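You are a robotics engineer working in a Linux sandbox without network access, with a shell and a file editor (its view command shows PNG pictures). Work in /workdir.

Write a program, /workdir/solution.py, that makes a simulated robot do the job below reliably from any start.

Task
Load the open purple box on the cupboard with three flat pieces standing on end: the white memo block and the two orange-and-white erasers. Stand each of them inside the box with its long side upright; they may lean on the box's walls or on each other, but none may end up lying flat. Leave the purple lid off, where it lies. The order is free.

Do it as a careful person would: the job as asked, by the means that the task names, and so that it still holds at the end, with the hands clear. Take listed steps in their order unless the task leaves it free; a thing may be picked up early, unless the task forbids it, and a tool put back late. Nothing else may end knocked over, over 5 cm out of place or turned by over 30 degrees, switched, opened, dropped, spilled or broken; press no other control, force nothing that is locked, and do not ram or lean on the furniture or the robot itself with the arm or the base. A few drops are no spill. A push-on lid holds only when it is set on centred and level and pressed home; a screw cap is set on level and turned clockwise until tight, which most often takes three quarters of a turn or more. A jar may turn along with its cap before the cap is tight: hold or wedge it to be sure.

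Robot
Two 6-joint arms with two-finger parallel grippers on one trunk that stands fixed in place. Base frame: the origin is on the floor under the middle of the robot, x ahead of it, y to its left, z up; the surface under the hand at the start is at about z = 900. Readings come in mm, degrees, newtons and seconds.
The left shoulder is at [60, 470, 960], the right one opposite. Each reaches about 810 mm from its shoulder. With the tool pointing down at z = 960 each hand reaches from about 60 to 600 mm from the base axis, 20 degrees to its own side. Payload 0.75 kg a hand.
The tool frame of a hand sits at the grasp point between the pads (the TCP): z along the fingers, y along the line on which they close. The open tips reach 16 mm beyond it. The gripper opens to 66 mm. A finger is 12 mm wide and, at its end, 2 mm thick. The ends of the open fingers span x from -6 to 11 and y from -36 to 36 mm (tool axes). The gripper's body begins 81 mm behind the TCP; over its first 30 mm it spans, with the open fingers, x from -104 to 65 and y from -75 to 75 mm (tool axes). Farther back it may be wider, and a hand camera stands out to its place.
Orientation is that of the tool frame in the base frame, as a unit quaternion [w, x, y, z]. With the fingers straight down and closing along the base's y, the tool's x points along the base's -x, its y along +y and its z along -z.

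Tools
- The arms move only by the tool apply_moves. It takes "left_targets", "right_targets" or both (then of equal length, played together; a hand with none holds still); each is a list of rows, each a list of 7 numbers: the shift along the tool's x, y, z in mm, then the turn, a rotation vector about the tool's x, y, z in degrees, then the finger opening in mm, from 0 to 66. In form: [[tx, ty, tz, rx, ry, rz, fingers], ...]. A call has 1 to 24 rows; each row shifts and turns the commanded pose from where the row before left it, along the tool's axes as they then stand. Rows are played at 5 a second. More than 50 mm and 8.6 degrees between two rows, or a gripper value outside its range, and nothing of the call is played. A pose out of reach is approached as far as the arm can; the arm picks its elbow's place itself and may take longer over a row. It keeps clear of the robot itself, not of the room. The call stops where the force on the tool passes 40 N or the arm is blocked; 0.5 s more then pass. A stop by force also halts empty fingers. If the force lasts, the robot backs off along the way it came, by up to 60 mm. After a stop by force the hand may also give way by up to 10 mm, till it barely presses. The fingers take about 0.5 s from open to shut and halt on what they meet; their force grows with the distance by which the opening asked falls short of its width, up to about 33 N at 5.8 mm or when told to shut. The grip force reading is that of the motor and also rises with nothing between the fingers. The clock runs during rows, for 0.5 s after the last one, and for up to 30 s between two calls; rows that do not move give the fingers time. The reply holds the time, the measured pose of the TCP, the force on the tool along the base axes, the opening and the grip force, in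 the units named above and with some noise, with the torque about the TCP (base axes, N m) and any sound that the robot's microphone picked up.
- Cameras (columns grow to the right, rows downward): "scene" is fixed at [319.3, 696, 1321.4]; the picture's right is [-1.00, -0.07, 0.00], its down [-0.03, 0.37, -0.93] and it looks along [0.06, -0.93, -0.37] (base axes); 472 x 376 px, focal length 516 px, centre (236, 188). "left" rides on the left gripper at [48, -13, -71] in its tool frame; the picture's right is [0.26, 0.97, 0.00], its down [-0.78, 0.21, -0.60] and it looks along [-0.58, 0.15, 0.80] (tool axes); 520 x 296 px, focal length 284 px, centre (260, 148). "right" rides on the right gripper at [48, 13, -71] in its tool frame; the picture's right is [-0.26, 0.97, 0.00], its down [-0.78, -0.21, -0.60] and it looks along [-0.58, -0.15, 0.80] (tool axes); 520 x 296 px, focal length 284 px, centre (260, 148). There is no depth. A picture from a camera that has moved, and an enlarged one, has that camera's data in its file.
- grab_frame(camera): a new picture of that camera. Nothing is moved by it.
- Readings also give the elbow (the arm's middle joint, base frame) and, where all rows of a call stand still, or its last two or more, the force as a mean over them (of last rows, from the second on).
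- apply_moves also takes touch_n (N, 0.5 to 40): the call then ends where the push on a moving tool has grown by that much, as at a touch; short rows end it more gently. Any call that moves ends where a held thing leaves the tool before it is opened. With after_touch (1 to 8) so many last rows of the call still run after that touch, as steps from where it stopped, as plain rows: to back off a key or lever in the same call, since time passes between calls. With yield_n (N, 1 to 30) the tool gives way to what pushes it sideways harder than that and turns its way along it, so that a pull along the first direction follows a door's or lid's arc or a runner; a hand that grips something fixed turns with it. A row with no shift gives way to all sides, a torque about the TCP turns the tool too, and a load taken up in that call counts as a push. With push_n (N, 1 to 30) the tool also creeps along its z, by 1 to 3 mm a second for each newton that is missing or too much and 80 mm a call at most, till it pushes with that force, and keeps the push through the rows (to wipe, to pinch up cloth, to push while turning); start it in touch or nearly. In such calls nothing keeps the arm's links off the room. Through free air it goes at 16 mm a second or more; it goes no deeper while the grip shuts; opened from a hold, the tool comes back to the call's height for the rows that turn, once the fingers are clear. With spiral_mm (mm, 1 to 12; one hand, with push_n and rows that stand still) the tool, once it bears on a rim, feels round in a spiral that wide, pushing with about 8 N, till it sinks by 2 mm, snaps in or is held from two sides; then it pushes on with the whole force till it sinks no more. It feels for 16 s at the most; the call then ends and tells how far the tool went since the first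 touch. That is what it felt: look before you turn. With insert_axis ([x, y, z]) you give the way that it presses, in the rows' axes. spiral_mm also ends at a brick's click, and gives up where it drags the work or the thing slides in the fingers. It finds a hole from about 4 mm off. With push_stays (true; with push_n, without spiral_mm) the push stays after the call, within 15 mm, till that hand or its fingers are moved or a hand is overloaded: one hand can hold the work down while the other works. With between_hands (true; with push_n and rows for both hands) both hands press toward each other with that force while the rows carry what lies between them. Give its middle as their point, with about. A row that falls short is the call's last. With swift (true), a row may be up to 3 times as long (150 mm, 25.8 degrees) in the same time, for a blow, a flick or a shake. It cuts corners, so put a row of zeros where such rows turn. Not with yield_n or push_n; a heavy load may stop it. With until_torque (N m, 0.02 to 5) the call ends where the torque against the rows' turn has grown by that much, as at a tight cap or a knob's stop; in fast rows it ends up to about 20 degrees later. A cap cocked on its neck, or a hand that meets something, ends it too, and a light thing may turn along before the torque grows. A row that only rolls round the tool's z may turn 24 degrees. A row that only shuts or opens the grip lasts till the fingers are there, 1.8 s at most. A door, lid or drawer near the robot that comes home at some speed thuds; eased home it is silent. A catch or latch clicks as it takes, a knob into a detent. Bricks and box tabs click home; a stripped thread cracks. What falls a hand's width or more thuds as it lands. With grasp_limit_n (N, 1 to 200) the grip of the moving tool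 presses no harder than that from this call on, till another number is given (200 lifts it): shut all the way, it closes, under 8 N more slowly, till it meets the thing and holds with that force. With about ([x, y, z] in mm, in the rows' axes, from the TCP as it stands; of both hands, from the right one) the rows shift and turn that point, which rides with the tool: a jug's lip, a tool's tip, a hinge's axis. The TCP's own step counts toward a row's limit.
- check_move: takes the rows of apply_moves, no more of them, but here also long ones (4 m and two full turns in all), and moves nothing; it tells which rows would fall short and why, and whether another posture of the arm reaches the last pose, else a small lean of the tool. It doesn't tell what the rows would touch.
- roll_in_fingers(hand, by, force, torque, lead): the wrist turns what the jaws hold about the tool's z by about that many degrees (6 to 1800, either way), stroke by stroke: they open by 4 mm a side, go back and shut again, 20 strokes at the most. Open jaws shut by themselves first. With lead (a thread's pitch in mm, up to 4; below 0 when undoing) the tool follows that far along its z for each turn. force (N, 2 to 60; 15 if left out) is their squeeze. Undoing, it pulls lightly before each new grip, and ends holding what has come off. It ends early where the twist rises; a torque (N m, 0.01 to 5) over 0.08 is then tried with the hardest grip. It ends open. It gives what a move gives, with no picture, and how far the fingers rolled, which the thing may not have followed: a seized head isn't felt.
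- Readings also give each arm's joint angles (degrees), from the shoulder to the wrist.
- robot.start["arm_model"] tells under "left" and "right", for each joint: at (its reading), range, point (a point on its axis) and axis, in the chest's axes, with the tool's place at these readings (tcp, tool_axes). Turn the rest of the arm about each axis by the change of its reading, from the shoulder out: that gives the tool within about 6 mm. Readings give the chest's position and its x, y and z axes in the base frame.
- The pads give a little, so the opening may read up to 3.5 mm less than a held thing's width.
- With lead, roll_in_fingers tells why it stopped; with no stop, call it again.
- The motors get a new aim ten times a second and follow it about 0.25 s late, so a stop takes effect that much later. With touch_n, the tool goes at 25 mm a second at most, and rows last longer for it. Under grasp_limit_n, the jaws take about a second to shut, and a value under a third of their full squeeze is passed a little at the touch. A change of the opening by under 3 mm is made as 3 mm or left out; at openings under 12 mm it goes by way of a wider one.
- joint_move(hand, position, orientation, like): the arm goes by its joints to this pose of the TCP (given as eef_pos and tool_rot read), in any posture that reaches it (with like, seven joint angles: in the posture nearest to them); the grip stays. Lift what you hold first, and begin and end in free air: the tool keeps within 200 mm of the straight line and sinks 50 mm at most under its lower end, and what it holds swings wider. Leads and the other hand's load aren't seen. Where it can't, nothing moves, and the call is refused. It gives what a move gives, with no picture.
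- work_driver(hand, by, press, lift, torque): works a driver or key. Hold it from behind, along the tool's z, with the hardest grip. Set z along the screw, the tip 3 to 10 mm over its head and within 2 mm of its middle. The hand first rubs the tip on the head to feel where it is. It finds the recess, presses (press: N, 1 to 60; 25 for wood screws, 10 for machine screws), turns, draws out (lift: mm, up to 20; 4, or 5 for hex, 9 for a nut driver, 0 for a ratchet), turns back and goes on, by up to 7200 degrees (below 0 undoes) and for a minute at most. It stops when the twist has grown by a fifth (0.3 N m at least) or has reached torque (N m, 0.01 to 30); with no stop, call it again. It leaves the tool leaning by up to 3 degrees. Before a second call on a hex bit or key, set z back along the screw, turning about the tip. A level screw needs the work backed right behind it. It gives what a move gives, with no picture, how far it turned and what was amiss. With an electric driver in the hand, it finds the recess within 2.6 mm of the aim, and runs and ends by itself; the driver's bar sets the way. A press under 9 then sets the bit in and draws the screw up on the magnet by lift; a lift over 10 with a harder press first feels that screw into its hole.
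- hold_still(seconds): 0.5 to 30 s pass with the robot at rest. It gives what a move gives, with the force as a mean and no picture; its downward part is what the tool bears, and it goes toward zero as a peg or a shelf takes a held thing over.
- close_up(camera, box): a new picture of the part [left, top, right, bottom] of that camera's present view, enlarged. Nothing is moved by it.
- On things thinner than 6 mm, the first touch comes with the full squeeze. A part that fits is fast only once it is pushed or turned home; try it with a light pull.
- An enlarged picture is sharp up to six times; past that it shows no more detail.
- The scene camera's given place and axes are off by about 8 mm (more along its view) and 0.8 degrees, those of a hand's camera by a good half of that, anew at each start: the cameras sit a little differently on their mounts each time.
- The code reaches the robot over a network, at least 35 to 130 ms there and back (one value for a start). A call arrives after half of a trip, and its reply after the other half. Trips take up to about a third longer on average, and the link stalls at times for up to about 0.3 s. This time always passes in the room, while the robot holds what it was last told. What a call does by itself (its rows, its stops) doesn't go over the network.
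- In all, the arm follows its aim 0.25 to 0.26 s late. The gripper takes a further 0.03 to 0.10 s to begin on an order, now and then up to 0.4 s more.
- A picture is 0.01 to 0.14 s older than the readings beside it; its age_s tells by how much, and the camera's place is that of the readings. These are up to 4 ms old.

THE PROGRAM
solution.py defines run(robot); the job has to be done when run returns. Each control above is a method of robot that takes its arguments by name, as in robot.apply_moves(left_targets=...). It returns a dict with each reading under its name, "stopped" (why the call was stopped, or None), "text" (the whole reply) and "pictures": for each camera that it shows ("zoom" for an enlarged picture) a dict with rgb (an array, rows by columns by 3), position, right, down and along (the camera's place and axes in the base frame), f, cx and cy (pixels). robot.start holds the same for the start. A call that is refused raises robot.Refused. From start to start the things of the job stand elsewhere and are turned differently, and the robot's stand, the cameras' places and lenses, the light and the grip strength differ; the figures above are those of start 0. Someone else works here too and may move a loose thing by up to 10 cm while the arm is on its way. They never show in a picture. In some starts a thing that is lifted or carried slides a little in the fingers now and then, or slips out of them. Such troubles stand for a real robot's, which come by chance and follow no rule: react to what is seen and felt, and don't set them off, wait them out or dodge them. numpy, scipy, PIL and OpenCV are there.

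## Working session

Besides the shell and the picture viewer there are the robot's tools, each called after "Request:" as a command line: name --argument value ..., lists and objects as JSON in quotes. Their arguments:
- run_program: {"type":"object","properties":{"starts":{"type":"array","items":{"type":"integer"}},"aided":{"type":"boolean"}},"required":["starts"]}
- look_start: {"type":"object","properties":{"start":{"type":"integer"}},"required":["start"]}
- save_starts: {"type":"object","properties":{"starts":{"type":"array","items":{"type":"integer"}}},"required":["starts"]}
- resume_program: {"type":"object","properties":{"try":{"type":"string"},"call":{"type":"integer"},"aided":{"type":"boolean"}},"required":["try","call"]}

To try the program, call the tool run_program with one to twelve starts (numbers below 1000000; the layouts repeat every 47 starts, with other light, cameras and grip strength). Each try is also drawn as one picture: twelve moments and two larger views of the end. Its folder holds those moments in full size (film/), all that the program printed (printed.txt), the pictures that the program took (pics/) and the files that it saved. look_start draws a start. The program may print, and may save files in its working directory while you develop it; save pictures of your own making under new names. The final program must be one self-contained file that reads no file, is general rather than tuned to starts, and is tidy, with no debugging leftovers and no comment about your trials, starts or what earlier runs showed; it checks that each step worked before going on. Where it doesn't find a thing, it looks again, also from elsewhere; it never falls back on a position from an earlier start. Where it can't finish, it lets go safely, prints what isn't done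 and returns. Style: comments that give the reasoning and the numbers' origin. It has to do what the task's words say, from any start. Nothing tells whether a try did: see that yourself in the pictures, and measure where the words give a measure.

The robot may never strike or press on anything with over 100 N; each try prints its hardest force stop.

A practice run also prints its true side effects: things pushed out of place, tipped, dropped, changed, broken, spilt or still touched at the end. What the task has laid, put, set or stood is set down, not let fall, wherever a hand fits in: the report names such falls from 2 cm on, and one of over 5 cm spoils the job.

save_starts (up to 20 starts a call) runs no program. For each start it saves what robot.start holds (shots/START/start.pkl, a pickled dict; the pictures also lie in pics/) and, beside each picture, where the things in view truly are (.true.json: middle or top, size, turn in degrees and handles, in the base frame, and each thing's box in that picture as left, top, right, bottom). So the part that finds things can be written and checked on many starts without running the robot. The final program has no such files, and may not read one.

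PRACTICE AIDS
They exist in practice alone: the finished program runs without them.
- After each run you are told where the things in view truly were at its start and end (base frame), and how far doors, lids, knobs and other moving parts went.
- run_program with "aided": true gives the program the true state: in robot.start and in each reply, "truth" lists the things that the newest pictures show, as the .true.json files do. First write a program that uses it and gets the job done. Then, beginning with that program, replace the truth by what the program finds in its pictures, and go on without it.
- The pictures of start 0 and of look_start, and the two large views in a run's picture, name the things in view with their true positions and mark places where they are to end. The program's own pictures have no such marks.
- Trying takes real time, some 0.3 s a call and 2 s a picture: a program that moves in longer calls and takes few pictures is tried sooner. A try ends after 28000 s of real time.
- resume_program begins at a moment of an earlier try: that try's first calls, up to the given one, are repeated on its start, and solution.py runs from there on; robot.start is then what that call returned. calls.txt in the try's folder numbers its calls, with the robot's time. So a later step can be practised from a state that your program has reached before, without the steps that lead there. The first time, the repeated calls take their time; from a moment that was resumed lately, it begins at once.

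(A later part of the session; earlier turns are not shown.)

```bash
cd /workdir; cat src/a_head.py src/b_shapes.py src/c_vision.py
```

```text
"""Stand the memo block and the two erasers on end in the open purple box.

A piece that lies flat is pinched across its width near one end, with the hand leaning towards
the other end.  Rolled over by half a turn and leant a little further, the same grasp holds the
piece upright, and the fingers stay above the box's rim while it is set down.

The joint readings are off by some degrees, so each arm is first calibrated by looking at the box
from several postures, and every grasp and placing is aimed from a fresh, close picture.

Lengths are in mm and angles in degrees.  A pose is a 4 x 4 matrix, in the base frame unless its
name or description says otherwise.
"""
import functools
import itertools
from collections import namedtuple

import cv2
import numpy as np
from scipy.spatial.transform import Rotation

TABLE = 900.0           # height of the cupboard's top, from the robot's description
AREA = np.array([(250, -400), (800, 450)])      # corners of what the arms can reach at that height
DEG = np.pi / 180


class Trouble(Exception):
    """A step did not work; the message says what was seen or felt."""


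# ----------------------------------------------------------------------------------- geometry

def rot_y(angle):
    c, s = np.cos(angle * DEG), np.sin(angle * DEG)
    return np.array([[c, 0, s], [0, 1, 0], [-s, 0, c]])


def rot_z(angle):
    c, s = np.cos(angle * DEG), np.sin(angle * DEG)
    return np.array([[c, -s, 0], [s, c, 0], [0, 0, 1]])


def turn(vector):
    return Rotation.from_rotvec(vector, degrees=True).as_matrix()


def turn_vector(rotation):
    return Rotation.from_matrix(rotation).as_rotvec(degrees=True)


def pose(rotation=np.eye(3), place=(0, 0, 0)):
    matrix = np.eye(4)
    matrix[:3, :3], matrix[:3, 3] = rotation, place
    return matrix


def inverse(frame):
    return pose(frame[:3, :3].T, -frame[:3, :3].T @ frame[:3, 3])


def carry(frame, points):
    """Points given in the frame, in the axes that the frame itself is given in."""
    return points @ frame[:3, :3].T + frame[:3, 3]


def shifted(frame, shift):
    return pose(frame[:3, :3], frame[:3, 3] + shift)


def nudged(frame, change):
    """The frame shifted by change[:3] and turned about its own origin by change[3:]."""
    return pose(turn(change[3:]) @ frame[:3, :3], frame[:3, 3] + change[:3])


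def difference(frame, start):
    """The change that nudges start onto frame."""
    return np.r_[frame[:3, 3] - start[:3, 3], turn_vector(frame[:3, :3] @ start[:3, :3].T)]


def both_blocks(rotation):
    """Turns a change (shift and turn) into other axes."""
    return np.kron(np.eye(2), rotation)


def bearing(vector):
    return np.arctan2(vector[1], vector[0]) / DEG


def wrapped(angle, period=360):
    return (angle + period / 2) % period - period / 2


def ramp(value, zero, one):
    return np.clip((value - zero) / (one - zero), 0, 1)


def tool_pose(place, heading, tilt, roll=0):
    """Fingers down, then leant by tilt to point along heading; the camera is underneath at
    roll 0 and on top at roll 180."""
    return pose(rot_z(heading) @ rot_y(180 - tilt) @ rot_z(roll), place)


# ------------------------------------------------------------------------------------- shapes
# Sizes were measured by fitting these models to enlarged pictures.  The frame of a thing sits in
# its middle, with x along its length and z across its thickness (the box's: upwards).

def rounded_rectangle(width, depth, radius, steps=4):
    arc = np.linspace(0, np.pi / 2, steps)
    corners = [(1, 1), (-1, 1), (-1, -1), (1, -1)]
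    return np.vstack([np.c_[x * (width / 2 - radius) + radius * np.cos(arc + i * np.pi / 2),
                            y * (depth / 2 - radius) + radius * np.sin(arc + i * np.pi / 2)]
                      for i, (x, y) in enumerate(corners)])


def layers(*rings):
    """Corner points of a solid from (outline, height) pairs."""
    return np.vstack([np.c_[ring, np.full(len(ring), height)] for ring, height in rings])


def cuboid(size):
    return np.array(list(itertools.product((-.5, .5), repeat=3))) * size


def rounded_cuboid(size, radius):
    length, width, thickness = size
    rings = []
    for end, angle in itertools.product((-1, 1), (0, 45 * DEG, 90 * DEG)):
        inset = radius * (1 - np.cos(angle))
        rings.append((rounded_rectangle(length - 2 * inset, width - 2 * inset, radius - inset + .01, 3),
                      end * (thickness / 2 - radius + radius * np.sin(angle))))
    return layers(*rings)


# size: the bounding box; hull: corner points; colour: of the hull's outline;
# symmetry: the turn about z after which it looks the same; sleeve: a band round it, or None.
Kind = namedtuple("Kind", "name size hull colour symmetry sleeve")
Sleeve = namedtuple("Sleeve", "section start end")

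BOX_WALL, BOX_FLOOR, BOX_CORNER = 3.0, 4.0, 7.7
BOX = Kind("box", np.array([100, 102, 58.5]),
           layers((rounded_rectangle(100, 102, BOX_CORNER), 29.25), (rounded_rectangle(100, 102, BOX_CORNER), -24.35),
                  (rounded_rectangle(97.1, 99.1, 6.2), -27.8), (rounded_rectangle(90.2, 92.2, 2.8), -29.25)),
           "purple", 180, None)
MEMO = Kind("memo block", np.array([82, 58, 14.2]), cuboid([82, 58, 14.2]), "white", 180, None)
ERASER = Kind("eraser", np.array([61.6, 22, 11.6]), rounded_cuboid([61.6, 21.6, 11.2], 1.5), "white", 360,
              Sleeve(np.array([(11, 5.8), (-11, 5.8), (-11, -5.8), (11, -5.8)]), -29.3, 8.3))
# A dropped eraser may come to rest on its narrow side.
ERASER_ON_EDGE = ERASER._replace(size=ERASER.size[[0, 2, 1]], hull=ERASER.hull[:, [0, 2, 1]],
                                 sleeve=ERASER.sleeve._replace(section=ERASER.sleeve.section[::-1, ::-1]))


def lying(kind, x, y, yaw):
    return pose(rot_z(yaw), (x, y, TABLE + kind.size[2] / 2))


def finger(side, opening):
    """Corner points of a finger in the tool frame, as the hand camera shows it: a wedge."""
    sections = [(16, (-1.05, 8.9), (0, 1.8)), (-30, (-17.2, 18.1), (4.3, 21.9)),
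                (-50, (-24.2, 22.1), (6.2, 30.6))]
    return np.array([(x, side * (opening / 2 + y), z) for z, xs, ys in sections for x in xs for y in ys])


# ------------------------------------------------------------------------------------- vision

def camera_frame(shot):
    """The camera's pose as the robot reports it (x right, y down, z along the view)."""
    left, _, right = np.linalg.svd(np.array([shot["right"], shot["down"], shot["along"]]).T)
    return pose(left @ right, shot["position"])


def sample(image, pixels):
    return cv2.remap(image, pixels[..., 0].astype(np.float32), pixels[..., 1].astype(np.float32),
                     cv2.INTER_LINEAR, borderMode=cv2.BORDER_REPLICATE)


def fill_hull(mask, pixels, value=1):
    hull = cv2.convexHull(np.clip(pixels, -9000, 9000).astype(np.float32))
    cv2.fillConvexPoly(mask, np.round(hull * 8).astype(np.int32), value, shift=3)


def chroma(rgb):
    """Red and blue against green, as logarithms, which shadows hardly change; and brightness."""
    smooth = cv2.GaussianBlur(rgb, (0, 0), .8)
    logs = np.log(smooth + 4)
    return logs[..., 0] - logs[..., 1], logs[..., 2] - logs[..., 1], smooth.max(2)


class Picture:
    """A picture with a map (0 to 1) for each colour of the job, and of what is hidden."""

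    WOOD = np.array([.16, -.33])    # chroma of the cupboard under neutral light

    def __init__(self, shot, cast=None):
        self.rgb = shot["rgb"].astype(np.float32)
        self.focal = shot["f"]
        self.centre = np.array([shot["cx"], shot["cy"]]) - .5
        self.hidden = np.zeros(self.rgb.shape[:2], np.float32)
        self.joints = self.camera = None      # the arm's joints and the camera's pose, set by the arm
        red, blue, value = chroma(self.rgb)
        # The wood tells the camera's colour cast and exposure.
        wood = (red > .04) & (red < .33) & (blue < -.18) & (blue > -.55) & (value > 50)
        enough = wood.sum() > 2000
        if cast is None:
            cast = np.array([np.median(red[wood]), np.median(blue[wood])]) - self.WOOD if enough else np.zeros(2)
        self.cast = cast
        red, blue = red - cast[0], blue - cast[1]
        value = value / (np.median(value[wood]) if enough else 100)
        # White reads (-.06, -.02), orange (.65, -1.3), purple (.25, .38); shadowed white leans
        # halfway to the wood.  The fingers are under .4 of the wood's brightness.
        maps = dict(white=ramp(blue - red, -.5, -.2) * ramp(red + blue, .45, .2) * ramp(value, .15, .28),
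                    orange=ramp(red - blue, .75, 1.3) * ramp(red, .25, .45),
                    purple=ramp(red + blue, 0, .4) * ramp(blue, -.15, .1),
                    wood=ramp(red - blue, .2, .35) * ramp(red - blue, 1.1, .9) * ramp(red, .02, .08),
                    dark=ramp(value, .62, .38))
        maps["bright"] = maps["white"] * ramp(value, .55, .8)    # the memo's top, unlike grey things
        self.colour = {name: image.astype(np.float32) for name, image in maps.items()}

    def project(self, points):
        """Pixels of points given in the camera's frame."""
        return points[..., :2] / np.maximum(points[..., 2:], 1) * self.focal + self.centre

    def inside(self, pixels, margin=0):
        return ((pixels >= margin) & (pixels <= np.array(self.hidden.shape[::-1]) - 1 - margin)).all(-1)

    def shows(self, points):
        """The share of a convex solid's outline (camera's frame) that is in view and not hidden."""
        pixels = self.project(silhouette(self, points)[0])
        return (self.inside(pixels, 4) & (sample(self.hidden, pixels[None])[0] < .5)).mean()

    def lacks(self, colour, points):
        """Whether much of what is in view of a convex solid (camera's frame) is not of its colour."""
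        mask = np.zeros(self.hidden.shape, np.uint8)
        fill_hull(mask, self.project(points))
        shown = self.colour[colour][mask > self.hidden]
        return len(shown) > 1000 and shown.mean() < .7

    def hide(self, points, margin=2, window=None):
        """Marks what a convex solid (camera's frame) covers, but for a window in it."""
        mask = np.zeros(self.hidden.shape, np.uint8)
        fill_hull(mask, self.project(points))
        if window is not None:
            fill_hull(mask, self.project(window), 0)
        self.hidden = np.maximum(self.hidden, cv2.dilate(mask, np.ones((2 * margin + 1,) * 2, np.uint8)))


def along_edges(picture, starts, ends, inner):
    """Points every few pixels along edges (camera's frame), with the picture's normals that point
    away from the pixel inner."""
    first, last = picture.project(starts), picture.project(ends)
    lengths = np.linalg.norm(last - first, axis=1) + 1e-9
    normals = (last - first)[:, ::-1] * [1, -1] / lengths[:, None]
    normals *= np.sign(((first - inner) * normals).sum(1))[:, None]
    total = np.r_[0, np.cumsum(lengths)]
    marks = np.arange(1, total[-1], max(4, total[-1] / 600))
    edge = np.searchsorted(total, marks, "right") - 1
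    share = ((marks - total[edge]) / lengths[edge])[:, None]
    near, far = starts[edge], ends[edge]
    share = share / far[:, 2:] / ((1 - share) / near[:, 2:] + share / far[:, 2:])   # perspective
    return near + share * (far - near), normals[edge]


def silhouette(picture, points):
    pixels = picture.project(points)
    ring = points[cv2.convexHull(pixels.astype(np.float32), returnPoints=False).ravel()]
    return along_edges(picture, ring, np.roll(ring, -1, 0), pixels.mean(0))


def outlines(picture, kind, seen):
    """(colour, points, normals) of each outline that the thing shows at the pose seen."""
    points, normals = silhouette(picture, carry(seen, kind.hull))
    if kind.sleeve is None:
        return [(kind.colour, points, normals)]
    section, start, end = kind.sleeve
    along = carry(inverse(seen), points)[:, 0]
    bare = (along < start - .5) | (along > end + 1)
    found = [(kind.colour, points[bare], normals[bare])]
    # The sleeve's outline is the border of those of its faces that look towards the camera.
    count = len(section)
    rings = [carry(seen, np.c_[np.full(count, x), section]) for x in (start, end)]
    step = np.roll(section, -1, 0) - section
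    facing = ((inverse(seen)[1:3, 3] - section) * step[:, ::-1] * [1, -1]).sum(1) > 0
    faces, rims = np.flatnonzero(facing), np.flatnonzero(facing != np.roll(facing, 1))
    if len(faces):
        starts = np.vstack([rings[0][faces], rings[1][faces], rings[0][rims]])
        ends = np.vstack([rings[0][(faces + 1) % count], rings[1][(faces + 1) % count], rings[1][rims]])
        found.append(("orange", *along_edges(picture, starts, ends, picture.project(starts).mean(0))))
    return found


def find_edges(picture, colour, points, normals, reach):
    """Where the colour ends, within reach pixels along each normal.  Returns the places, which of
    them were found, and which could have been (in view and not hidden)."""
    pixels = picture.project(points)
    steps = np.arange(-reach - 3, reach + 4.)
    lines = pixels[:, None] + normals[:, None] * steps[:, None]
    at = np.arange(3, len(steps) - 3)

    def fall(profile):
        sums = np.cumsum(np.concatenate([0 * profile[:, :1], profile], 1), 1)
        return (sums[:, at] - sums[:, at - 3] - sums[:, at + 4] + sums[:, at + 1]) / 3

    drop = fall(sample(picture.colour[colour], lines))
    if reach <= 4:
        # A shadowed face takes on the wood's hue; this near the outline any contrast will do.
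        drop += .45 * ramp(np.linalg.norm(fall(np.log(sample(picture.rgb, lines) + 8)), axis=2), .05, .3)
    best = np.argmax(drop * (1 - .3 * (steps[at] / (reach + .1)) ** 2), 1)
    edges = pixels + normals * steps[at][best][:, None]
    # To a fraction of a pixel: how much of a short line across the edge has the inner colour.
    across = np.arange(-3.5, 3.6, .5)[:, None]
    for _ in range(2):
        line = sample(picture.rgb, edges[:, None] + normals[:, None] * across)
        outer = line[:, -3:].mean(1)
        contrast = line[:, :3].mean(1) - outer
        strength = (contrast ** 2).sum(1) + 1e-6
        share = np.clip(((line[:, 2:-2] - outer[:, None]) * contrast[:, None]).sum(2) / strength[:, None], -.2, 1.2)
        edges = edges + normals * np.clip((share.mean(1) - .5) * 5.5, -1.5, 1.5)[:, None]

    def in_view(places):
        covered = sample(picture.hidden, places[:, None] + normals[:, None] * across[::7]).max(1)
        return picture.inside(places, 4) & (covered < .5)

    visible = in_view(pixels)
    return edges, visible & in_view(edges) & (drop[np.arange(len(best)), best] > .35) & (strength > 80), visible


# seen: the thing's pose in the camera's frame; weight: the inverse covariance of a change of it;
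# match: the share of its visible outline that lies on an edge; shown: the share that is visible.
Fit = namedtuple("Fit", "seen weight match shown")


def fit_outline(picture, trace, guess, spread, reaches):
    """Moves the outlines trace(pose) onto the picture's edges, narrowing the search pass by pass.
    spread is the covariance of the guess.  Returns None if hardly any edge is found."""
    seen, prior = guess, np.linalg.inv(spread)
    for reach in reaches:
        parts = [(points, normals, *find_edges(picture, colour, points, normals, reach))
                 for colour, points, normals in trace(seen) if len(points)]
        if not parts:
            return None
        points, normals, edges, found, visible = (np.concatenate(column) for column in zip(*parts))
        if found.sum() < 8:
            return None
        own, normals, edges = carry(inverse(seen), points[found]), normals[found], edges[found]
        for _ in range(3):
            points = carry(seen, own)
            miss = ((edges - picture.project(points)) * normals).sum(1)
            depth = points[:, 2:]
            slope = np.c_[normals, -(normals * points[:, :2]).sum(1) / depth[:, 0]] * picture.focal / depth
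            slope = np.c_[slope, np.cross(points - seen[:3, 3], slope) * DEG]
            # An edge point is good to .3 px, but neighbours err alike: count twenty at the most.
            trust = min(1, 20 / len(miss)) / .3 ** 2 / (1 + (miss / max(.5, reach / 4)) ** 2)
            weight = slope.T @ (slope * trust[:, None])
            seen = nudged(seen, np.linalg.solve(weight + prior, slope.T @ (trust * miss) - prior @ difference(seen, guess)))
    # On an edge means within a pixel, or within the .3 mm to which the models are true.
    on_edge = np.abs(miss) < max(1, .3 * picture.focal / np.median(depth))
    return Fit(seen, weight, on_edge.sum() / visible.sum(), visible.mean())


def fit_thing(picture, kind, guess, spread, slack):
    """Fits a thing whose guessed outline may be up to slack mm off."""
    first = np.clip(slack * picture.focal / guess[2, 3], 3, 40)
    reaches = np.round(np.geomspace(first, 2, 7)).astype(int)
    return fit_outline(picture, lambda seen: outlines(picture, kind, seen), guess, spread, [reaches[0], *reaches])


def fit_mount(picture, mount, opening):
    """The camera's pose in the tool frame, from where the fingertips are in its picture."""
    def trace(tool):
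        for side in (-1, 1):
            points, normals = silhouette(picture, carry(tool, finger(side, opening)))
            tip = carry(inverse(tool), points)[:, 2] > -18      # farther back the wedge is not true
            yield "dark", points[tip], normals[tip]

    # The description gives about 4 mm and half a degree for the mount's error.
    fit = fit_outline(picture, trace, inverse(mount), np.diag([3, 3, 3, .5, .5, .5]) ** 2, (25, 20, 12, 8, 5, 3, 3, 2))
    return inverse(fit.seen) if fit and fit.match > .5 else None


class Overhead:
    """A picture redrawn on a level plane as seen from above, where a thing has one size everywhere."""

    def __init__(self, picture, height, low, high, cell):
        self.picture, self.height, self.low, self.cell = picture, height, np.array(low, float), cell
        xs, ys = np.meshgrid(*(np.arange(a, b, cell) for a, b in zip(low, high)))
        points = carry(inverse(picture.camera), np.dstack([xs, ys, np.full(xs.shape, height)]))
        self.pixels = picture.project(points)
        self.known = (picture.inside(self.pixels) & (points[..., 2] > 20)
                      & (sample(picture.hidden, self.pixels) < .5))

    def colour(self, name, unknown):
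        return np.where(self.known, sample(self.picture.colour[name], self.pixels), unknown).astype(np.float32)

    def cells(self, points):
        """Where points appear on the plane, looking from the camera."""
        eye = self.picture.camera[:3, 3]
        rays = points - eye
        return (eye[:2] + rays[:, :2] * (self.height - eye[2]) / np.minimum(rays[:, 2:], -1) - self.low) / self.cell

    def scores(self, kind, place):
        """How well the thing, looking as it would at place, fits each cell: (score, yaw) maps.
        The score is the share of its colours inside its outline less that just outside."""
        middle = self.cells(lying(kind, *place, 0)[None, :3, 3])[0]
        solids = [(self.colour("bright" if kind is MEMO else kind.colour, .4), kind.hull)]
        if kind.sleeve:
            section, start, end = kind.sleeve
            solids.append((self.colour("orange", .4), layers((section, start), (section, end))[:, [2, 0, 1]]))
        yaws, maps = np.arange(0, 90 if kind is BOX else kind.symmetry, 10), []
        for yaw in yaws:
            drawn = [self.cells(carry(lying(kind, *place, yaw), points)) - middle for _, points in solids]
            half = min(int(np.abs(drawn[0]).max()) + 4, 60)
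            stencil = np.zeros((2 * half + 1,) * 2, np.uint8)
            for label, cells in enumerate(drawn, 1):
                fill_hull(stencil, cells + half, label)
            border = (cv2.dilate(stencil, np.ones((5, 5), np.uint8)) > 0) & (stencil == 0)
            border = border / max(border.sum(), 1)
            maps.append(sum(cv2.filter2D(colour, -1, (stencil == label) / np.count_nonzero(stencil) - border,
                                         borderType=cv2.BORDER_REPLICATE)
                            for label, (colour, _) in enumerate(solids, 1)))
        return np.max(maps, 0), yaws[np.argmax(maps, 0)]


def search(picture, kind, low, high):
    """Poses between the corners low and high where the thing may lie on the cupboard, best first."""
    height, length = TABLE + kind.size[2] / 2, kind.size[0]
    cell = length / 25
    plan = Overhead(picture, height, np.subtract(low, length), np.add(high, length), cell)
    if not plan.known.any():
        return []
    score, _ = plan.scores(kind, plan.low + np.argwhere(plan.known).mean(0)[::-1] * cell)
    found = []
    for _ in range(4):
        _, best, _, spot = cv2.minMaxLoc(score)
        if best < .25:
            break
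        cv2.circle(score, spot, 12, -1, -1)
        # How much of its sides a thing shows depends on where it is, so score it again there.
        place = plan.low + np.array(spot) * cell
        near = Overhead(picture, height, place - 1.8 * length, place + 1.8 * length, cell)
        local, yaws = near.scores(kind, place)
        around = np.zeros(local.shape, np.uint8)
        cv2.circle(around, (len(local) // 2,) * 2, 10, 1, -1)
        _, best, _, spot = cv2.minMaxLoc(local, around)
        place = near.low + np.array(spot) * cell
        if best > .35 and all(np.linalg.norm(place - other[:2, 3]) > kind.size[1] for _, other in found):
            found.append((best, lying(kind, *place, yaws[spot[::-1]])))
    return [place for _, place in sorted(found, key=lambda entry: -entry[0])]


class Chart:
    """Where the cupboard's top is bare wood, by the vote of several pictures."""

    CELL = 3

    def __init__(self, pictures):
        plans = [Overhead(picture, TABLE, *AREA, self.CELL) for picture in pictures]
        wood, views = sum(plan.colour("wood", 0) for plan in plans), sum(plan.known for plan in plans)
        self.bare = cv2.medianBlur((wood > .6 * np.maximum(views, 1)).astype(np.uint8), 5)

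    def clear_under(self, piece):
        """The wood that a piece and its shadow hide is bare once it is gone."""
        corners = carry(piece.pose, cuboid(piece.kind.size + 24))
        fill_hull(self.bare, (corners[:, :2] - AREA[0]) / self.CELL)

    def is_bare(self, points):
        """Whether all under the hull of these points is."""
        cells = (points[:, :2] - AREA[0]) / self.CELL
        mask = np.zeros_like(self.bare)
        fill_hull(mask, cells)
        return (cells > 0).all() and (cells < self.bare.shape[::-1]).all() and self.bare[mask > 0].all()
```

```bash
cd /workdir; cat src/d_arm.py src/e_world.py
```

```text
# ---------------------------------------------------------------------------------------- arm

# Links and joint ranges from robot.start["arm_model"].  The joints are waist, shoulder, elbow,
# forearm roll, wrist pitch and wrist roll, with the signs made alike for both arms.
UPPER_ARM, FOREARM, HAND = np.array([59.55, 0, 300]), 300.0, 200.0
LOWEST = np.array([-175, -104, 2, -175, 5, -175])      # the wrist is kept bent one way, so it never flips
HIGHEST = np.array([175, 70, 178, 175, 126, 175])
STRAIGHT = np.arctan2(UPPER_ARM[0], UPPER_ARM[2]) / DEG       # the elbow's angle at full stretch
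WIDE = 66.0                                                   # the fingers' full opening


def friction_lag(reach):
    """Measured less commanded angle of each joint after it has risen, and after it has fallen, as
    measured on these arms; the shoulder's grows with the wrist's level distance from it."""
    return (np.array([-.16, .002 * reach - .7, -.05, -.25, -.2, -.4]),
            np.array([.16, .0045 * reach + .25, .85, .25, .4, .15]))


def between(start, end, step, angle):
    """Poses along the straight way from start (left out) to end."""
    change = difference(end, start)
    count = int(max(np.linalg.norm(change[:3]) / step, np.linalg.norm(change[3:]) / angle)) + 1
    return [nudged(start, change * (i + 1) / count) for i in range(count)]


class Arm:
    """One arm with its camera.  Poses going in and out are true ones, as far as calibrated."""

    def __init__(self, robot, name):
        self.robot, self.name = robot, name
        self.side = 1 if name == "left" else -1
        self.signs = np.array([-self.side, 1, 1, -self.side, 1, -self.side])
        self.shoulder = np.add(robot.start["chest position"], robot.start["arm_model"][name]["point"][1])
        # What calibration finds: joint offsets, the shoulder's shift, the tool's shift and turn.
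        self.errors = np.zeros(15)
        self.lag_errors = np.zeros((2, 6))
        self.read(robot.start)
        self.command, self.aim, self.opening = self.joints, self.chain(self.joints)[0], WIDE
        self.reported_mount = inverse(self.chain(self.joints)[0]) @ camera_frame(robot.start["pictures"][name])
        self.mount = self.reported_mount
        self.calibrated = False
        self.failed = []          # poses at which the handling went wrong

    # kinematics

    def chain(self, joints):
        """The tool's pose, and how it changes with each joint (6 x 6), for an ideal arm."""
        waist = rot_z(joints[0])
        upper = waist @ rot_y(joints[1])
        fore = upper @ rot_y(joints[2])
        rolled = fore @ rot_z(joints[3])
        hand = rolled @ rot_y(joints[4]) @ rot_z(joints[5])
        elbow = self.shoulder + upper @ UPPER_ARM
        wrist = elbow + fore[:, 2] * FOREARM
        tip = wrist + hand[:, 2] * HAND
        axes = np.array([waist[:, 2], waist[:, 1], waist[:, 1], fore[:, 2], rolled[:, 1], hand[:, 2]])
        pivots = np.array([self.shoulder, self.shoulder, elbow, wrist, wrist, wrist])
        return pose(hand, tip), np.c_[np.cross(axes, tip - pivots) * DEG, axes].T

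    def tool(self, joints=None):
        """The true pose of the tool at these readings, or now."""
        ideal = self.chain((self.joints if joints is None else joints) + self.errors[:6])[0]
        return shifted(ideal, self.errors[6:9]) @ nudged(np.eye(4), self.errors[9:])

    def solve(self, target, bend=8):
        """The readings at which the tool is at target, with the elbow bent by at least so much and
        the other joints off their stops; None if there are none."""
        ideal = shifted(target @ inverse(nudged(np.eye(4), self.errors[9:])), -self.errors[6:9])
        wrist = ideal[:3, 3] - HAND * ideal[:3, 2] - self.shoulder
        upper = np.linalg.norm(UPPER_ARM)
        cosine = (wrist @ wrist - upper ** 2 - FOREARM ** 2) / (2 * upper * FOREARM)
        if not -1 < cosine < np.cos(bend * DEG):
            return None
        elbow = np.arccos(cosine)
        shoulder = (np.arctan2(np.hypot(*wrist[:2]), wrist[2])
                    - np.arctan2(FOREARM * np.sin(elbow), upper + FOREARM * cosine))
        hand = (rot_z(bearing(wrist)) @ rot_y((shoulder + elbow) / DEG)).T @ ideal[:3, :3]
        joints = np.array([bearing(wrist), shoulder / DEG - STRAIGHT, elbow / DEG + STRAIGHT, bearing(hand[:, 2]),
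                           np.arccos(np.clip(hand[2, 2], -1, 1)) / DEG, bearing(hand[2] * [-1, 1, 1])])
        joints = wrapped(joints - self.errors[:6])
        return joints if (joints > LOWEST + 2).all() and (joints < HIGHEST - 2).all() else None

    def inward(self, tool):
        """The level direction from the wrist to the shoulder."""
        return -rot_z(bearing(tool[:3, 3] - HAND * tool[:3, 2] - self.shoulder))[:, 0]

    def within_reach(self, target, bend=20):
        """Target, drawn towards the shoulder as far as it takes to reach it; or None."""
        poses = (shifted(target, self.inward(target) * distance) for distance in range(0, 200, 3))
        return next((near for near in poses if self.solve(near, bend) is not None), None)

    def doubt(self, tool):
        """A cost for going where something has gone wrong before."""
        return 3 * sum(np.linalg.norm(difference(tool, other)) < 20 for other in self.failed)

    def refined(self, joints, reported):
        """Joint readings come to .1 degree, a millimetre at the tool; its pose tells more."""
        ideal, slope = self.chain(joints)
        weights = np.array([10, 10, 10, 8, 8, 8])
        slope, miss = slope * weights[:, None], difference(reported, ideal) * weights
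        return joints + np.linalg.solve(slope.T @ slope + 100 * np.eye(6), slope.T @ miss)

    # moving

    def read(self, reply):
        w, x, y, z = reply[self.name + "_tool_rot"]
        reported = pose(Rotation.from_quat([x, y, z, w]).as_matrix(), reply[self.name + "_eef_pos"])
        self.joints = self.refined(np.delete(reply[self.name + "_joint angles"], 2) * self.signs, reported)
        self.width = reply[self.name + "_opening"]

    def take(self, reply):
        """Reads the reply to a move.  After a stop the robot commands the pose that it measures."""
        self.read(reply)
        if reply["stopped"]:
            self.command, self.aim = self.joints, self.chain(self.joints)[0]
            raise Trouble(f"the {self.name} arm stopped: {reply['stopped']}")

    def expected_lag(self, joints):
        reach = np.linalg.norm(UPPER_ARM) * np.sin((joints[1] + STRAIGHT) * DEG) + FOREARM * np.sin(sum(joints[1:3]) * DEG)
        return np.array(friction_lag(reach)) + self.lag_errors

    def send(self, commands, **options):
        """Plays commanded joint angles as rows, split to stay under the limits of a row."""
        poses, rows = [self.chain(self.command)[0]], []
        for command in commands:
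            poses += between(poses[-1], self.chain(command)[0], 45, 8)
        for target in poses[1:]:
            # Rows count to a tenth only, so what is rounded off is carried over to the next.
            step = inverse(self.aim) @ target
            row = np.r_[step[:3, 3], turn_vector(step[:3, :3])].round(1)
            self.aim = self.aim @ pose(turn(row[3:]), row[:3])
            rows.append([*row.tolist(), self.opening])
        self.command = commands[-1]
        for first in range(0, len(rows), 24):
            self.take(self.robot.apply_moves(**{self.name + "_targets": rows[first:first + 24]}, **options))

    def follow(self, path, free=True):
        """Takes the joints through path, each command leading by the joint's friction lag.
        If the hand ends free of any touch, what it is left short of improves those lags."""
        lag, last, commands = self.joints - self.command, self.joints, []
        runs = np.zeros(6)        # how far each joint has gone since it last turned back
        for joints in path:
            change = np.where(np.abs(joints - last) > .02, joints - last, 0)
            ahead = np.select([change > 0, change < 0], self.expected_lag(joints), lag)
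            if not commands:
                commands.append(last - lag - .8 * (ahead - lag))     # take up the slack first
            commands.append(joints - ahead)
            runs = np.where(change * runs < 0, change, runs + change)
            lag, last = ahead, joints
        self.send(commands)
        if free:
            # A Kalman step.  The robot's own aim scatters from move to move by .35 mm and .12
            # degrees, which is a degree at a stretched elbow; a lag is known to .35 degrees.
            driven = np.flatnonzero(np.abs(runs) > .25)
            scatter = (np.linalg.inv(self.chain(self.joints)[1]) * np.repeat([.35, .12], 3))[driven]
            gain = np.linalg.inv(np.eye(len(driven)) + scatter @ scatter.T / .35 ** 2)
            self.lag_errors[(runs[driven] < 0).astype(int), driven] += gain @ (self.joints - last)[driven]
            self.lag_errors = np.clip(self.lag_errors, -1, 1)

    def move(self, target, step=15, free=True):
        """In a straight line, by step mm a row."""
        path = [None] if target is None else [self.solve(way, 3) for way in between(self.tool(), target, step, step / 3)]
        path = [joints for joints in path[:-1] if joints is not None] + path[-1:]
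        if path[-1] is None or np.abs(np.diff([self.joints] + path, axis=0)).max() > 45:
            raise Trouble(f"a straight way is out of the {self.name} arm's reach")
        self.follow(path, free)

    def settle(self, target, level, height):
        """Corrects until the readings put the tool within so many mm of target, level and in
        height; returns whether that came to less than three times as much."""
        for tries in itertools.count():
            left = np.linalg.norm((self.tool() - target)[:3, 3] / (level, level, height))
            if left < 1 + tries / 4 or tries == 5:
                return left < 3
            # The joints slide true only when all of them move, so each try takes a short run-up.
            self.move(shifted(target, 3 * self.inward(target) + (0, 0, 5)), 4)
            self.move(target, 4)

    def swing(self, joints):
        """By the joints, for long ways in free air."""
        count = int(np.abs(joints - self.joints).max() / 5) + 2
        self.follow(np.linspace(self.joints, joints, count)[1:])

    def jump(self, joints):
        """The robot's own joint move, which also brings its command and ours back into step."""
        rising, falling = self.expected_lag(joints)
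        command = joints - np.where(joints > self.joints, rising, falling)
        target = self.chain(command)[0]
        try:
            reply = self.robot.joint_move(
                hand=self.name, position=target[:3, 3].tolist(),
                orientation=np.roll(Rotation.from_matrix(target[:3, :3]).as_quat(), 1).tolist(),
                like=np.insert(command * self.signs, 2, 0).tolist())
        except self.robot.Refused:
            return self.swing(joints)
        self.command, self.aim = command, target
        self.take(reply)
        self.send([command])       # a still row lets the arm come to rest

    def rest(self):
        """Reads the arm afresh, once all has come to rest."""
        self.read(self.robot.hold_still(seconds=1))

    def grip(self, opening, **options):
        self.opening = float(opening)
        self.send([self.command] * 3, **options)

    # seeing

    def picture(self, whole=None, around=None):
        """A new picture; given the whole view and pixels in it, an enlarged one of these."""
        if whole is None:
            shot = self.robot.grab_frame(camera=self.name)["pictures"][self.name]
        else:
            size = np.array(whole.hidden.shape[::-1])
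            low, high = np.clip(around.min(0) - 6, 0, size), np.clip(around.max(0) + 6, 0, size)
            half = size / 2 * np.clip(((high - low) / size).max(), 1 / 6, 1)     # sharp up to six times
            middle = np.clip((low + high) / 2, half, size - half)
            box = np.r_[middle - half, middle + half].round(1).tolist()
            shot = self.robot.close_up(camera=self.name, box=box)["pictures"]["zoom"]
        picture = Picture(shot, None if whole is None else whole.cast)
        picture.joints = self.refined(self.joints, camera_frame(shot) @ inverse(self.reported_mount))
        picture.camera = self.tool(picture.joints) @ self.mount
        return picture

    def hide_fingers(self, picture):
        for side in (-1, 1):
            picture.hide(carry(inverse(self.mount), finger(side, self.width)))


# -------------------------------------------------------------------------------- calibration

class Thing:
    """The box or a piece, with its pose as last seen."""

    def __init__(self, kind, place):
        self.kind, self.pose = kind, place
        self.spot = None          # its entry in the Survey, while it has not been moved
        self.standing = False     # stands in the box


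# whiten: turns a miss of seen into standard deviations; spot: index of the (x, y, yaw) seen.
Sighting = namedtuple("Sighting", "arm joints kind seen whiten spot")


class Survey:
    """Least squares over all sightings for the arms' errors and the places of the things.
    That things lie level on the cupboard is what pins the arms' errors down."""

    # How large the errors are: joint offsets, the shoulder's shift, the tool's shift and turn.
    ERRORS = np.array([1.5, 1, 1, 3, 2.5, 3, 3, 3, 3, 1, 1, 1, .3, .3, .3])
    # What the model leaves unexplained in a sighting: mm along, and degrees about, the camera's axes.
    FLOOR = np.array([.5, .5, .8, .4, .4, .3])

    def __init__(self, arms):
        self.arms, self.sightings, self.spots, self.cost = arms, [], [], 0

    def adjust(self, passes):
        """Gauss-Newton with Cauchy weights, so that one bad fit can't spoil the rest."""
        count = len(self.ERRORS)
        prior = np.r_[np.tile(self.ERRORS, 2), np.full(3 * len(self.spots), 1e3)] ** -2
        for _ in range(passes):
            errors = np.concatenate([arm.errors for arm in self.arms] + [np.zeros(3 * len(self.spots))])
            normal, pull, self.cost = np.diag(prior), -prior * errors, prior @ errors ** 2
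            for arm, joints, kind, seen, whiten, spot in self.sightings:
                tool, place = arm.tool(joints), lying(kind, *self.spots[spot])
                camera = tool @ arm.mount
                miss = whiten @ difference(seen, inverse(camera) @ place)
                moves = np.c_[arm.chain(joints + arm.errors[:6])[1], np.eye(6)[:, :3], both_blocks(tool[:3, :3])]
                moves[:3] += np.cross(moves[3:].T, place[:3, 3] - tool[:3, 3]).T * DEG
                slope = whiten @ both_blocks(camera[:3, :3].T) @ np.c_[-moves, np.eye(6)[:, [0, 1, 5]]]
                index = np.r_[count * self.arms.index(arm) + np.arange(count), 2 * count + 3 * spot + np.arange(3)]
                trust = 1 / (1 + miss @ miss / 30)
                normal[np.ix_(index, index)] += trust * slope.T @ slope
                pull[index] += trust * slope.T @ miss
                self.cost += 30 * np.log1p(miss @ miss / 30)
            change = np.linalg.solve(normal, pull)
            for arm, part in zip(self.arms, change[:2 * count].reshape(2, -1)):
                arm.errors = arm.errors + part
            self.spots = list(self.spots + change[2 * count:].reshape(-1, 3))

    def add(self, arm, picture, thing, fit):
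        """Takes in a sighting and sets the thing's pose from it."""
        place, weight, turned = picture.camera @ fit.seen, fit.weight, np.eye(4)
        if thing.spot is not None:
            # The fit may have turned a symmetric thing round; the box is square to within its walls.
            off = self.spots[thing.spot][2] - bearing(place[:, 0])
            turned = pose(rot_z(off - wrapped(off, 90 if thing.kind is BOX else thing.kind.symmetry)))
        seen = fit.seen @ turned
        spread = np.linalg.inv(weight + 1e-4 * np.eye(6)) + np.diag(self.FLOOR ** 2)
        whiten = np.linalg.cholesky(np.linalg.inv(spread)).T
        before = [arm.errors for arm in self.arms], self.spots, self.cost
        for spot in (thing.spot, None):
            if spot is None:
                thing.spot = len(self.spots)
                self.spots = self.spots + [np.r_[place[:2, 3], bearing((place @ turned)[:, 0])]]
            self.sightings.append(Sighting(arm, picture.joints, thing.kind, seen, whiten, thing.spot))
            self.adjust(3 if arm.calibrated else 8)
            if spot is None or self.cost < before[2] + 25:
                break
            # It does not square with the earlier ones, so the thing has been moved: a new spot.
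            self.sightings.pop()
            for each, errors in zip(self.arms, before[0]):
                each.errors = errors
            self.spots = before[1]
        # Near this posture the picture is the better guide; the survey fills in what it leaves open.
        picture.camera = arm.tool(picture.joints) @ arm.mount
        expected = inverse(picture.camera) @ lying(thing.kind, *self.spots[thing.spot])
        leeway = np.diag((1.5 * self.FLOOR) ** -2)
        seen = nudged(expected, np.linalg.solve(weight + leeway, weight @ difference(seen, expected)))
        thing.pose = picture.camera @ seen @ (inverse(turned) if thing.kind is BOX else np.eye(4))
```

```bash
cd /workdir; cat src/f_plan.py
```

```text
# ----------------------------------------------------------------------------------- planning

def edge_points(corners, spacing):
    """Points along the twelve edges of a solid whose eight corners are in cuboid()'s order."""
    pairs = [(i, i | bit) for i in range(8) for bit in (1, 2, 4) if not i & bit]
    return np.vstack([np.linspace(corners[i], corners[j], int(np.linalg.norm(corners[i] - corners[j]) / spacing) + 2)
                      for i, j in pairs])


# The gripper's body, the hand camera and the bracket opposite it, as boxes in the tool frame:
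# from the robot's description and the scene camera's pictures.
BODY = np.vstack([edge_points(cuboid(np.subtract(high, low)) + np.add(high, low) / 2, 15) for low, high in [
    ((-40, -75, -140), (40, 75, -81)), ((-25, -64, -81), (25, 64, -50)),
    ((35, -32, -100), (65, 32, -60)), ((-108, -25, -120), (-40, 25, -96))]])
FLAT_THINGS = 15        # the body keeps above whatever lies flat on the cupboard


def distance_to(points, thing):
    """How far points are from a thing, below 0 inside it; the box counts with its walls only."""
    own = np.abs(carry(inverse(thing.pose), points))
    beyond = own - thing.kind.size / 2
    if thing.kind is BOX:
        corner = beyond[:, :2] + BOX_CORNER
        outside = np.linalg.norm(np.maximum(corner, 0), axis=1) + np.minimum(corner.max(1), 0) - BOX_CORNER
        beyond = np.c_[np.abs(outside + BOX_WALL / 2) - BOX_WALL / 2, beyond[:, 2]]
    return np.linalg.norm(np.maximum(beyond, 0), axis=1) + np.minimum(beyond.max(1), 0)


def clearance(tools, opening, things, load=None):
    """The least room that the hand at these poses has, in mm; the body must leave 4 mm more.
    load is (kind, pose in the tool frame) of what it holds."""
    parts = [edge_points(finger(side, opening)[:8], 4) for side in (-1, 1)]
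    if load:
        parts.append(carry(load[1], edge_points(cuboid(load[0].size), 4)))
    points = np.vstack([BODY, *parts])
    allowance = np.tile(np.where(np.arange(len(points)) < len(BODY), 4, 0), len(tools))
    points = np.vstack([carry(tool, points) for tool in tools])
    room = [points[allowance > 0, 2].min() - TABLE - FLAT_THINGS]
    return min(room + [(distance_to(points, thing) - allowance).min() for thing in things])


def cheapest(plans):
    return min((plan for plan in plans if plan), key=lambda plan: plan.cost, default=None)


def way_through(*poses):
    return [poses[0]] + [way for start, end in zip(poses, poses[1:]) for way in between(start, end, 10, 10)]


def grasp_frame(kind, end, tilt):
    """The tool in the frame of a lying piece.  end (1 or -1) is the side along x that will be its
    foot; the fingers point that way and pinch the other end."""
    s, c = np.sin(tilt * DEG), np.cos(tilt * DEG)
    # The tip's edge runs from (x, z) = (-1, 16) to (8.9, 16).  Its second corner stays 1.5 mm over
    # the cupboard.  Its first reaches so far along the piece, and will be just below the box's rim
    # with an eraser, and above the erasers with the memo block.
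    bite = 17 if kind is MEMO else 14
    place = (end * (bite - kind.size[0] / 2 - 16 * s - c), 0, 1.5 + 16 * c + 8.9 * s - kind.size[2] / 2)
    return tool_pose(place, 0 if end > 0 else 180, tilt)


def open_for(kind):
    return min(WIDE, kind.size[1] + 16)


def release_for(kind):
    return min(WIDE, kind.size[1] + 8)


def strain(joints):
    """A cost for postures that are hard to steer: a stretched elbow or a straight wrist."""
    return max(0, 45 - joints[2]) / 8 + max(0, 14 - abs(joints[4])) / 4


# The way to a piece on the cupboard and back: tool poses from which it is seen, just over it,
# round it, and clear of everything with it.
Pick = namedtuple("Pick", "arm end tilt look over grasp lifted cost")


def plan_pick(arm, kind, place, end, tilt, things, margin=1):
    grasp = place @ grasp_frame(kind, end, tilt)
    over = shifted(grasp, (0, 0, kind.size[2] + 6) - 8 * grasp[:3, 2] * (1, 1, 0))
    joints = [arm.solve(tool, 5 + 7 * margin) for tool in (grasp, over)]
    if joints[0] is None or joints[1] is None:
        return None
    # The camera is underneath and sees the piece best from farther back along the fingers.
    look = arm.within_reach(shifted(grasp, (0, 0, 10) - 70 * grasp[:3, 2]))
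    lifted = arm.within_reach(shifted(over, (0, 0, 100)))
    if look is None or lifted is None or np.linalg.norm((look - over)[:2, 3]) > 75:
        return None
    room = min(clearance(way_through(lifted, look, over, grasp), open_for(kind), things),
               clearance(way_through(over, lifted), kind.size[1], things, (kind, inverse(grasp) @ place)))
    if room < 1.5 + 2 * margin:
        return None
    return Pick(arm, end, tilt, look, over, grasp, lifted, strain(joints[1]) + arm.doubt(grasp) + max(0, 10 - room) / 4)


def upright(kind, end, heading, lean):
    """A piece on its foot at the origin, the face it lay on towards heading and leaning that way."""
    rotation = rot_z(heading) @ rot_y(lean) @ rot_y(90) @ np.diag([1, -1, -1]) @ rot_z(0 if end > 0 else 180)
    return pose(rotation, (0, 0, -(kind.hull @ rotation[2]).min()))


Stand = namedtuple("Stand", "place heading cost")


def stands(kind, end, box, others):
    """Places in the box for a piece.  It stands by itself, but is safest as far ahead as there is
    room, with a wall or a neighbour right behind it."""
    floor = carry(box.pose, np.array([0, 0, BOX_FLOOR - BOX.size[2] / 2]))
    ahead = np.arange(-30, 55.)
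    found = []
    # An eraser topples at 7.6 degrees and the memo block at 9.8; any error had best be to the wall.
    for skew, lean in itertools.product(range(0, 360, 5), (0, 2 if kind is MEMO else 3.5)):
        heading = wrapped(bearing(box.pose[:, 0]) + skew)
        if abs(heading) > 95:
            continue
        place, axes = upright(kind, end, heading, lean), rot_z(heading)
        points = carry(place, edge_points(cuboid(kind.size), 8))
        for aside in ((-12, -6, 0, 6, 12) if kind is MEMO else (-22, -18, -9, 0, 9, 18, 22)):
            shifts = floor + axes[:, 1] * aside + axes[:, 0] * ahead[:, None]
            moved = (points + shifts[:, None]).reshape(-1, 3)
            room = np.min([distance_to(moved, thing) for thing in [box] + others], 0).reshape(len(ahead), -1).min(1)
            inside = np.abs(carry(inverse(box.pose), shifts)[:, :2]).max(1) < BOX.size[0] / 2
            free = inside & (room > 4)
            # Square to a wall is best; an eraser keeps to one side to leave room for the other.
            cost = abs(wrapped(skew, 90)) / 25 + abs(abs(aside) - (0 if kind is MEMO else 18)) / 6 + (lean == 0)
            for last in np.flatnonzero(free[:-1] & ~free[1:]):
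                for at in [last] if lean else itertools.takewhile(lambda at: free[at], range(last, -1, -6)):
                    found.append(Stand(shifted(place, shifts[at]), heading, cost - ahead[at] / 15))
    return found


# The way into the box: tool poses short of it, with the piece's foot over the rim, with the piece
# set down, and risen off it.
Put = namedtuple("Put", "arm stand ready entry down off cost")


def plan_put(arm, kind, hold, stand, things, margin=1):
    down, bend = stand.place @ inverse(hold), 5 + 7 * margin
    joints = arm.solve(down, bend)
    if joints is None:
        return None
    forward = rot_z(stand.heading)[:, 0]
    rise = np.array([0, 0, BOX.size[2] - BOX_FLOOR + 13])
    # The fingers leave upwards: should one brush the piece, it does not pull it over.
    off = arm.within_reach(shifted(down, (0, 0, 22)), bend)
    ready = arm.within_reach(shifted(down, rise + (0, 0, 20) - 75 * forward))
    # Coming down at a slant keeps the piece off the far wall and asks less reach of the arm.
    for setback in (12, 24, 36, 48) if off is not None and ready is not None else ():
        entry = shifted(down, rise - setback * forward)
        way = way_through(ready, entry, down)
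        if any(arm.solve(tool, bend) is None for tool in way):
            continue
        room = clearance(way_through(down, off, entry), release_for(kind), things)
        if min(room, clearance(way, kind.size[1], things, (kind, hold))) < 1 + 1.5 * margin:
            return None
        return Put(arm, stand, ready, entry, down, off, stand.cost + strain(joints) + arm.doubt(down) + max(0, 9 - room) / 2)
    return None


def best_put(arm, kind, hold, options, things):
    """The cheapest way into the box; those that promise most are checked first."""
    ranked, tool = [], inverse(hold)
    for stand in options:
        joints = arm.solve(stand.place @ tool, 12)
        if joints is not None:
            ranked.append((stand.cost + strain(joints), stand))
    best = None
    for least, stand in sorted(ranked, key=lambda entry: entry[0])[:80]:
        if best and best.cost < least + .3:
            break
        best = cheapest([best, plan_put(arm, kind, hold, stand, things)])
    return best


Draw = namedtuple("Draw", "arm opening look over behind finish clear place cost")


def plan_draw(arm, piece, side, tilt, spread, distance, things, chart):
    """The fingertips hook behind one of the four sides of a piece and draw it along the cupboard.
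    They are spread over that share of the side; the wider, the less the piece can turn."""
    size = piece.kind.size
    frame = piece.pose @ pose(rot_z(90 * side))
    forward, depth, opening = frame[:3, 0], size[side % 2], spread * size[1 - side % 2]
    # The tips pass 3 mm over the wood.  The fingers' undersides, which taper by 11 degrees, meet
    # the piece's upper edge.
    s, c = np.sin(tilt * DEG), np.cos(tilt * DEG)
    overhang = (size[2] - 3) * np.tan((tilt + 11) * DEG)
    touching = frame @ tool_pose((depth / 2 + overhang - 16 * s + 8.9 * c, 0, 3 + 16 * c + 8.9 * s - size[2] / 2), 0, tilt)
    behind, finish = shifted(touching, 5 * forward), shifted(touching, -distance * forward)
    over, clear = shifted(behind, (0, 0, size[2] + 5)), shifted(finish, 5 * forward + (0, 0, 60))
    joints = [arm.solve(tool, 10) for tool in (over, behind, finish, clear)]
    if any(entry is None for entry in joints):
        return None
    look = arm.within_reach(shifted(behind, (0, 0, 20) - depth * forward - 70 * behind[:3, 2]))
    place = shifted(piece.pose, -distance * forward)
    tips = carry(behind, np.vstack([finger(hand, opening)[:4] for hand in (-1, 1)]))
    if look is None or not chart.is_bare(np.vstack([tips, *(carry(each, cuboid(size + 12)) for each in (piece.pose, place))])):
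        return None
    room = min(clearance(way_through(look, over, behind, finish, clear), opening, things),
               clearance(way_through(touching, finish), opening, things, (piece.kind, inverse(touching) @ piece.pose)))
    if room < 3:
        return None
    cost = strain(joints[0]) + arm.doubt(behind) + max(0, 10 - room) / 4 + distance / 60 + tilt / 20 - 2 * spread
    return Draw(arm, opening, look, over, behind, finish, clear, place, cost)


class Options:
    """Ways to bring one piece into the box, or nearer to that, as things now are."""

    def __init__(self, arms, piece, box, things):
        self.arms, self.piece, self.kind, self.things = arms, piece, piece.kind, things
        standing = [thing for thing in things if thing.standing]
        places = functools.cache(lambda end: stands(self.kind, end, box, standing))
        self.put = functools.cache(lambda arm, end, tilt: best_put(
            arm, self.kind, inverse(grasp_frame(self.kind, end, tilt)), places(end), [box] + standing))

    def pick(self, place, arm, end, tilt):
        return plan_pick(arm, self.kind, place, end, tilt, self.things)

    def any_picks(self, place):
        """All grasps at place, the easiest first."""
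        picks = [self.pick(place, *grasp) for grasp in itertools.product(self.arms, (1, -1), range(0, 50, 5))]
        return sorted(filter(None, picks), key=lambda pick: pick.cost + abs(pick.tilt - 20) / 20)

    def direct(self, place):
        """The best grasp at place with which the same arm can stand the piece in the box."""
        picks = [self.pick(place, *grasp) for grasp in itertools.product(self.arms, (1, -1), range(20, 50, 5))]
        pairs = [(pick, self.put(pick.arm, pick.end, pick.tilt)) for pick in picks if pick]
        # A middling tilt leaves leeway both ways, should the piece slide in the fingers.
        return cheapest(pick._replace(cost=pick.cost + put.cost + abs(pick.tilt - 33) / 10) for pick, put in pairs if put)

    def relay(self, chart):
        """Picks to take the piece up and to lay it where there is a direct way from; or None."""
        picks = self.any_picks(self.piece.pose)
        onward = [(grasp, self.put(*grasp)) for grasp in itertools.product(self.arms, (1, -1), (25, 30, 35, 40))]
        onward = sorted(((put.cost + abs(grasp[2] - 33) / 10, grasp) for grasp, put in onward if put), key=lambda entry: entry[0])
        if not picks or not onward:
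            return None
        spots = np.array(list(itertools.product(*(np.arange(low, high, 30) for low, high in AREA.T))))
        efforts = np.linalg.norm(spots - self.piece.pose[:2, 3], axis=1) / 200
        best, least = None, np.inf
        for index, yaw in itertools.product(np.argsort(efforts), range(0, 360, 20)):
            if efforts[index] + picks[0].cost + onward[0][0] >= least:
                break
            place = lying(self.kind, *spots[index], yaw)
            if not chart.is_bare(carry(place, cuboid(self.kind.size + 36))):
                continue
            lays = ((pick, self.pick(place, pick.arm, pick.end, pick.tilt)) for pick in picks[:8])
            pick, lay = next((pair for pair in lays if pair[1]), (None, None))
            for cost, grasp in onward if lay else []:
                cost += efforts[index] + pick.cost + lay.cost
                again = cost < least and self.pick(place, *grasp)
                if again and cost + again.cost < least:
                    best, least = (pick, lay), cost + again.cost
        return best

    def draw(self, chart):
        """The best way to draw the piece to where it can be grasped, or None."""
        plans, stuck = [], not self.any_picks(self.piece.pose)
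        for side, distance in itertools.product(range(4), range(40, 130, 20)):
            plan = cheapest(plan_draw(arm, self.piece, side, tilt, spread, distance, self.things, chart)
                            for arm, tilt, spread in itertools.product(self.arms, (10, 20, 30, 35, 40, 45), (.7, .35)))
            onward = plan and self.direct(plan.place)
            if onward:
                plans.append(plan._replace(cost=plan.cost + onward.cost))
            elif plan and stuck and self.any_picks(plan.place):
                plans.append(plan._replace(cost=plan.cost + self.any_picks(plan.place)[0].cost + 6))
        return cheapest(plans)
```

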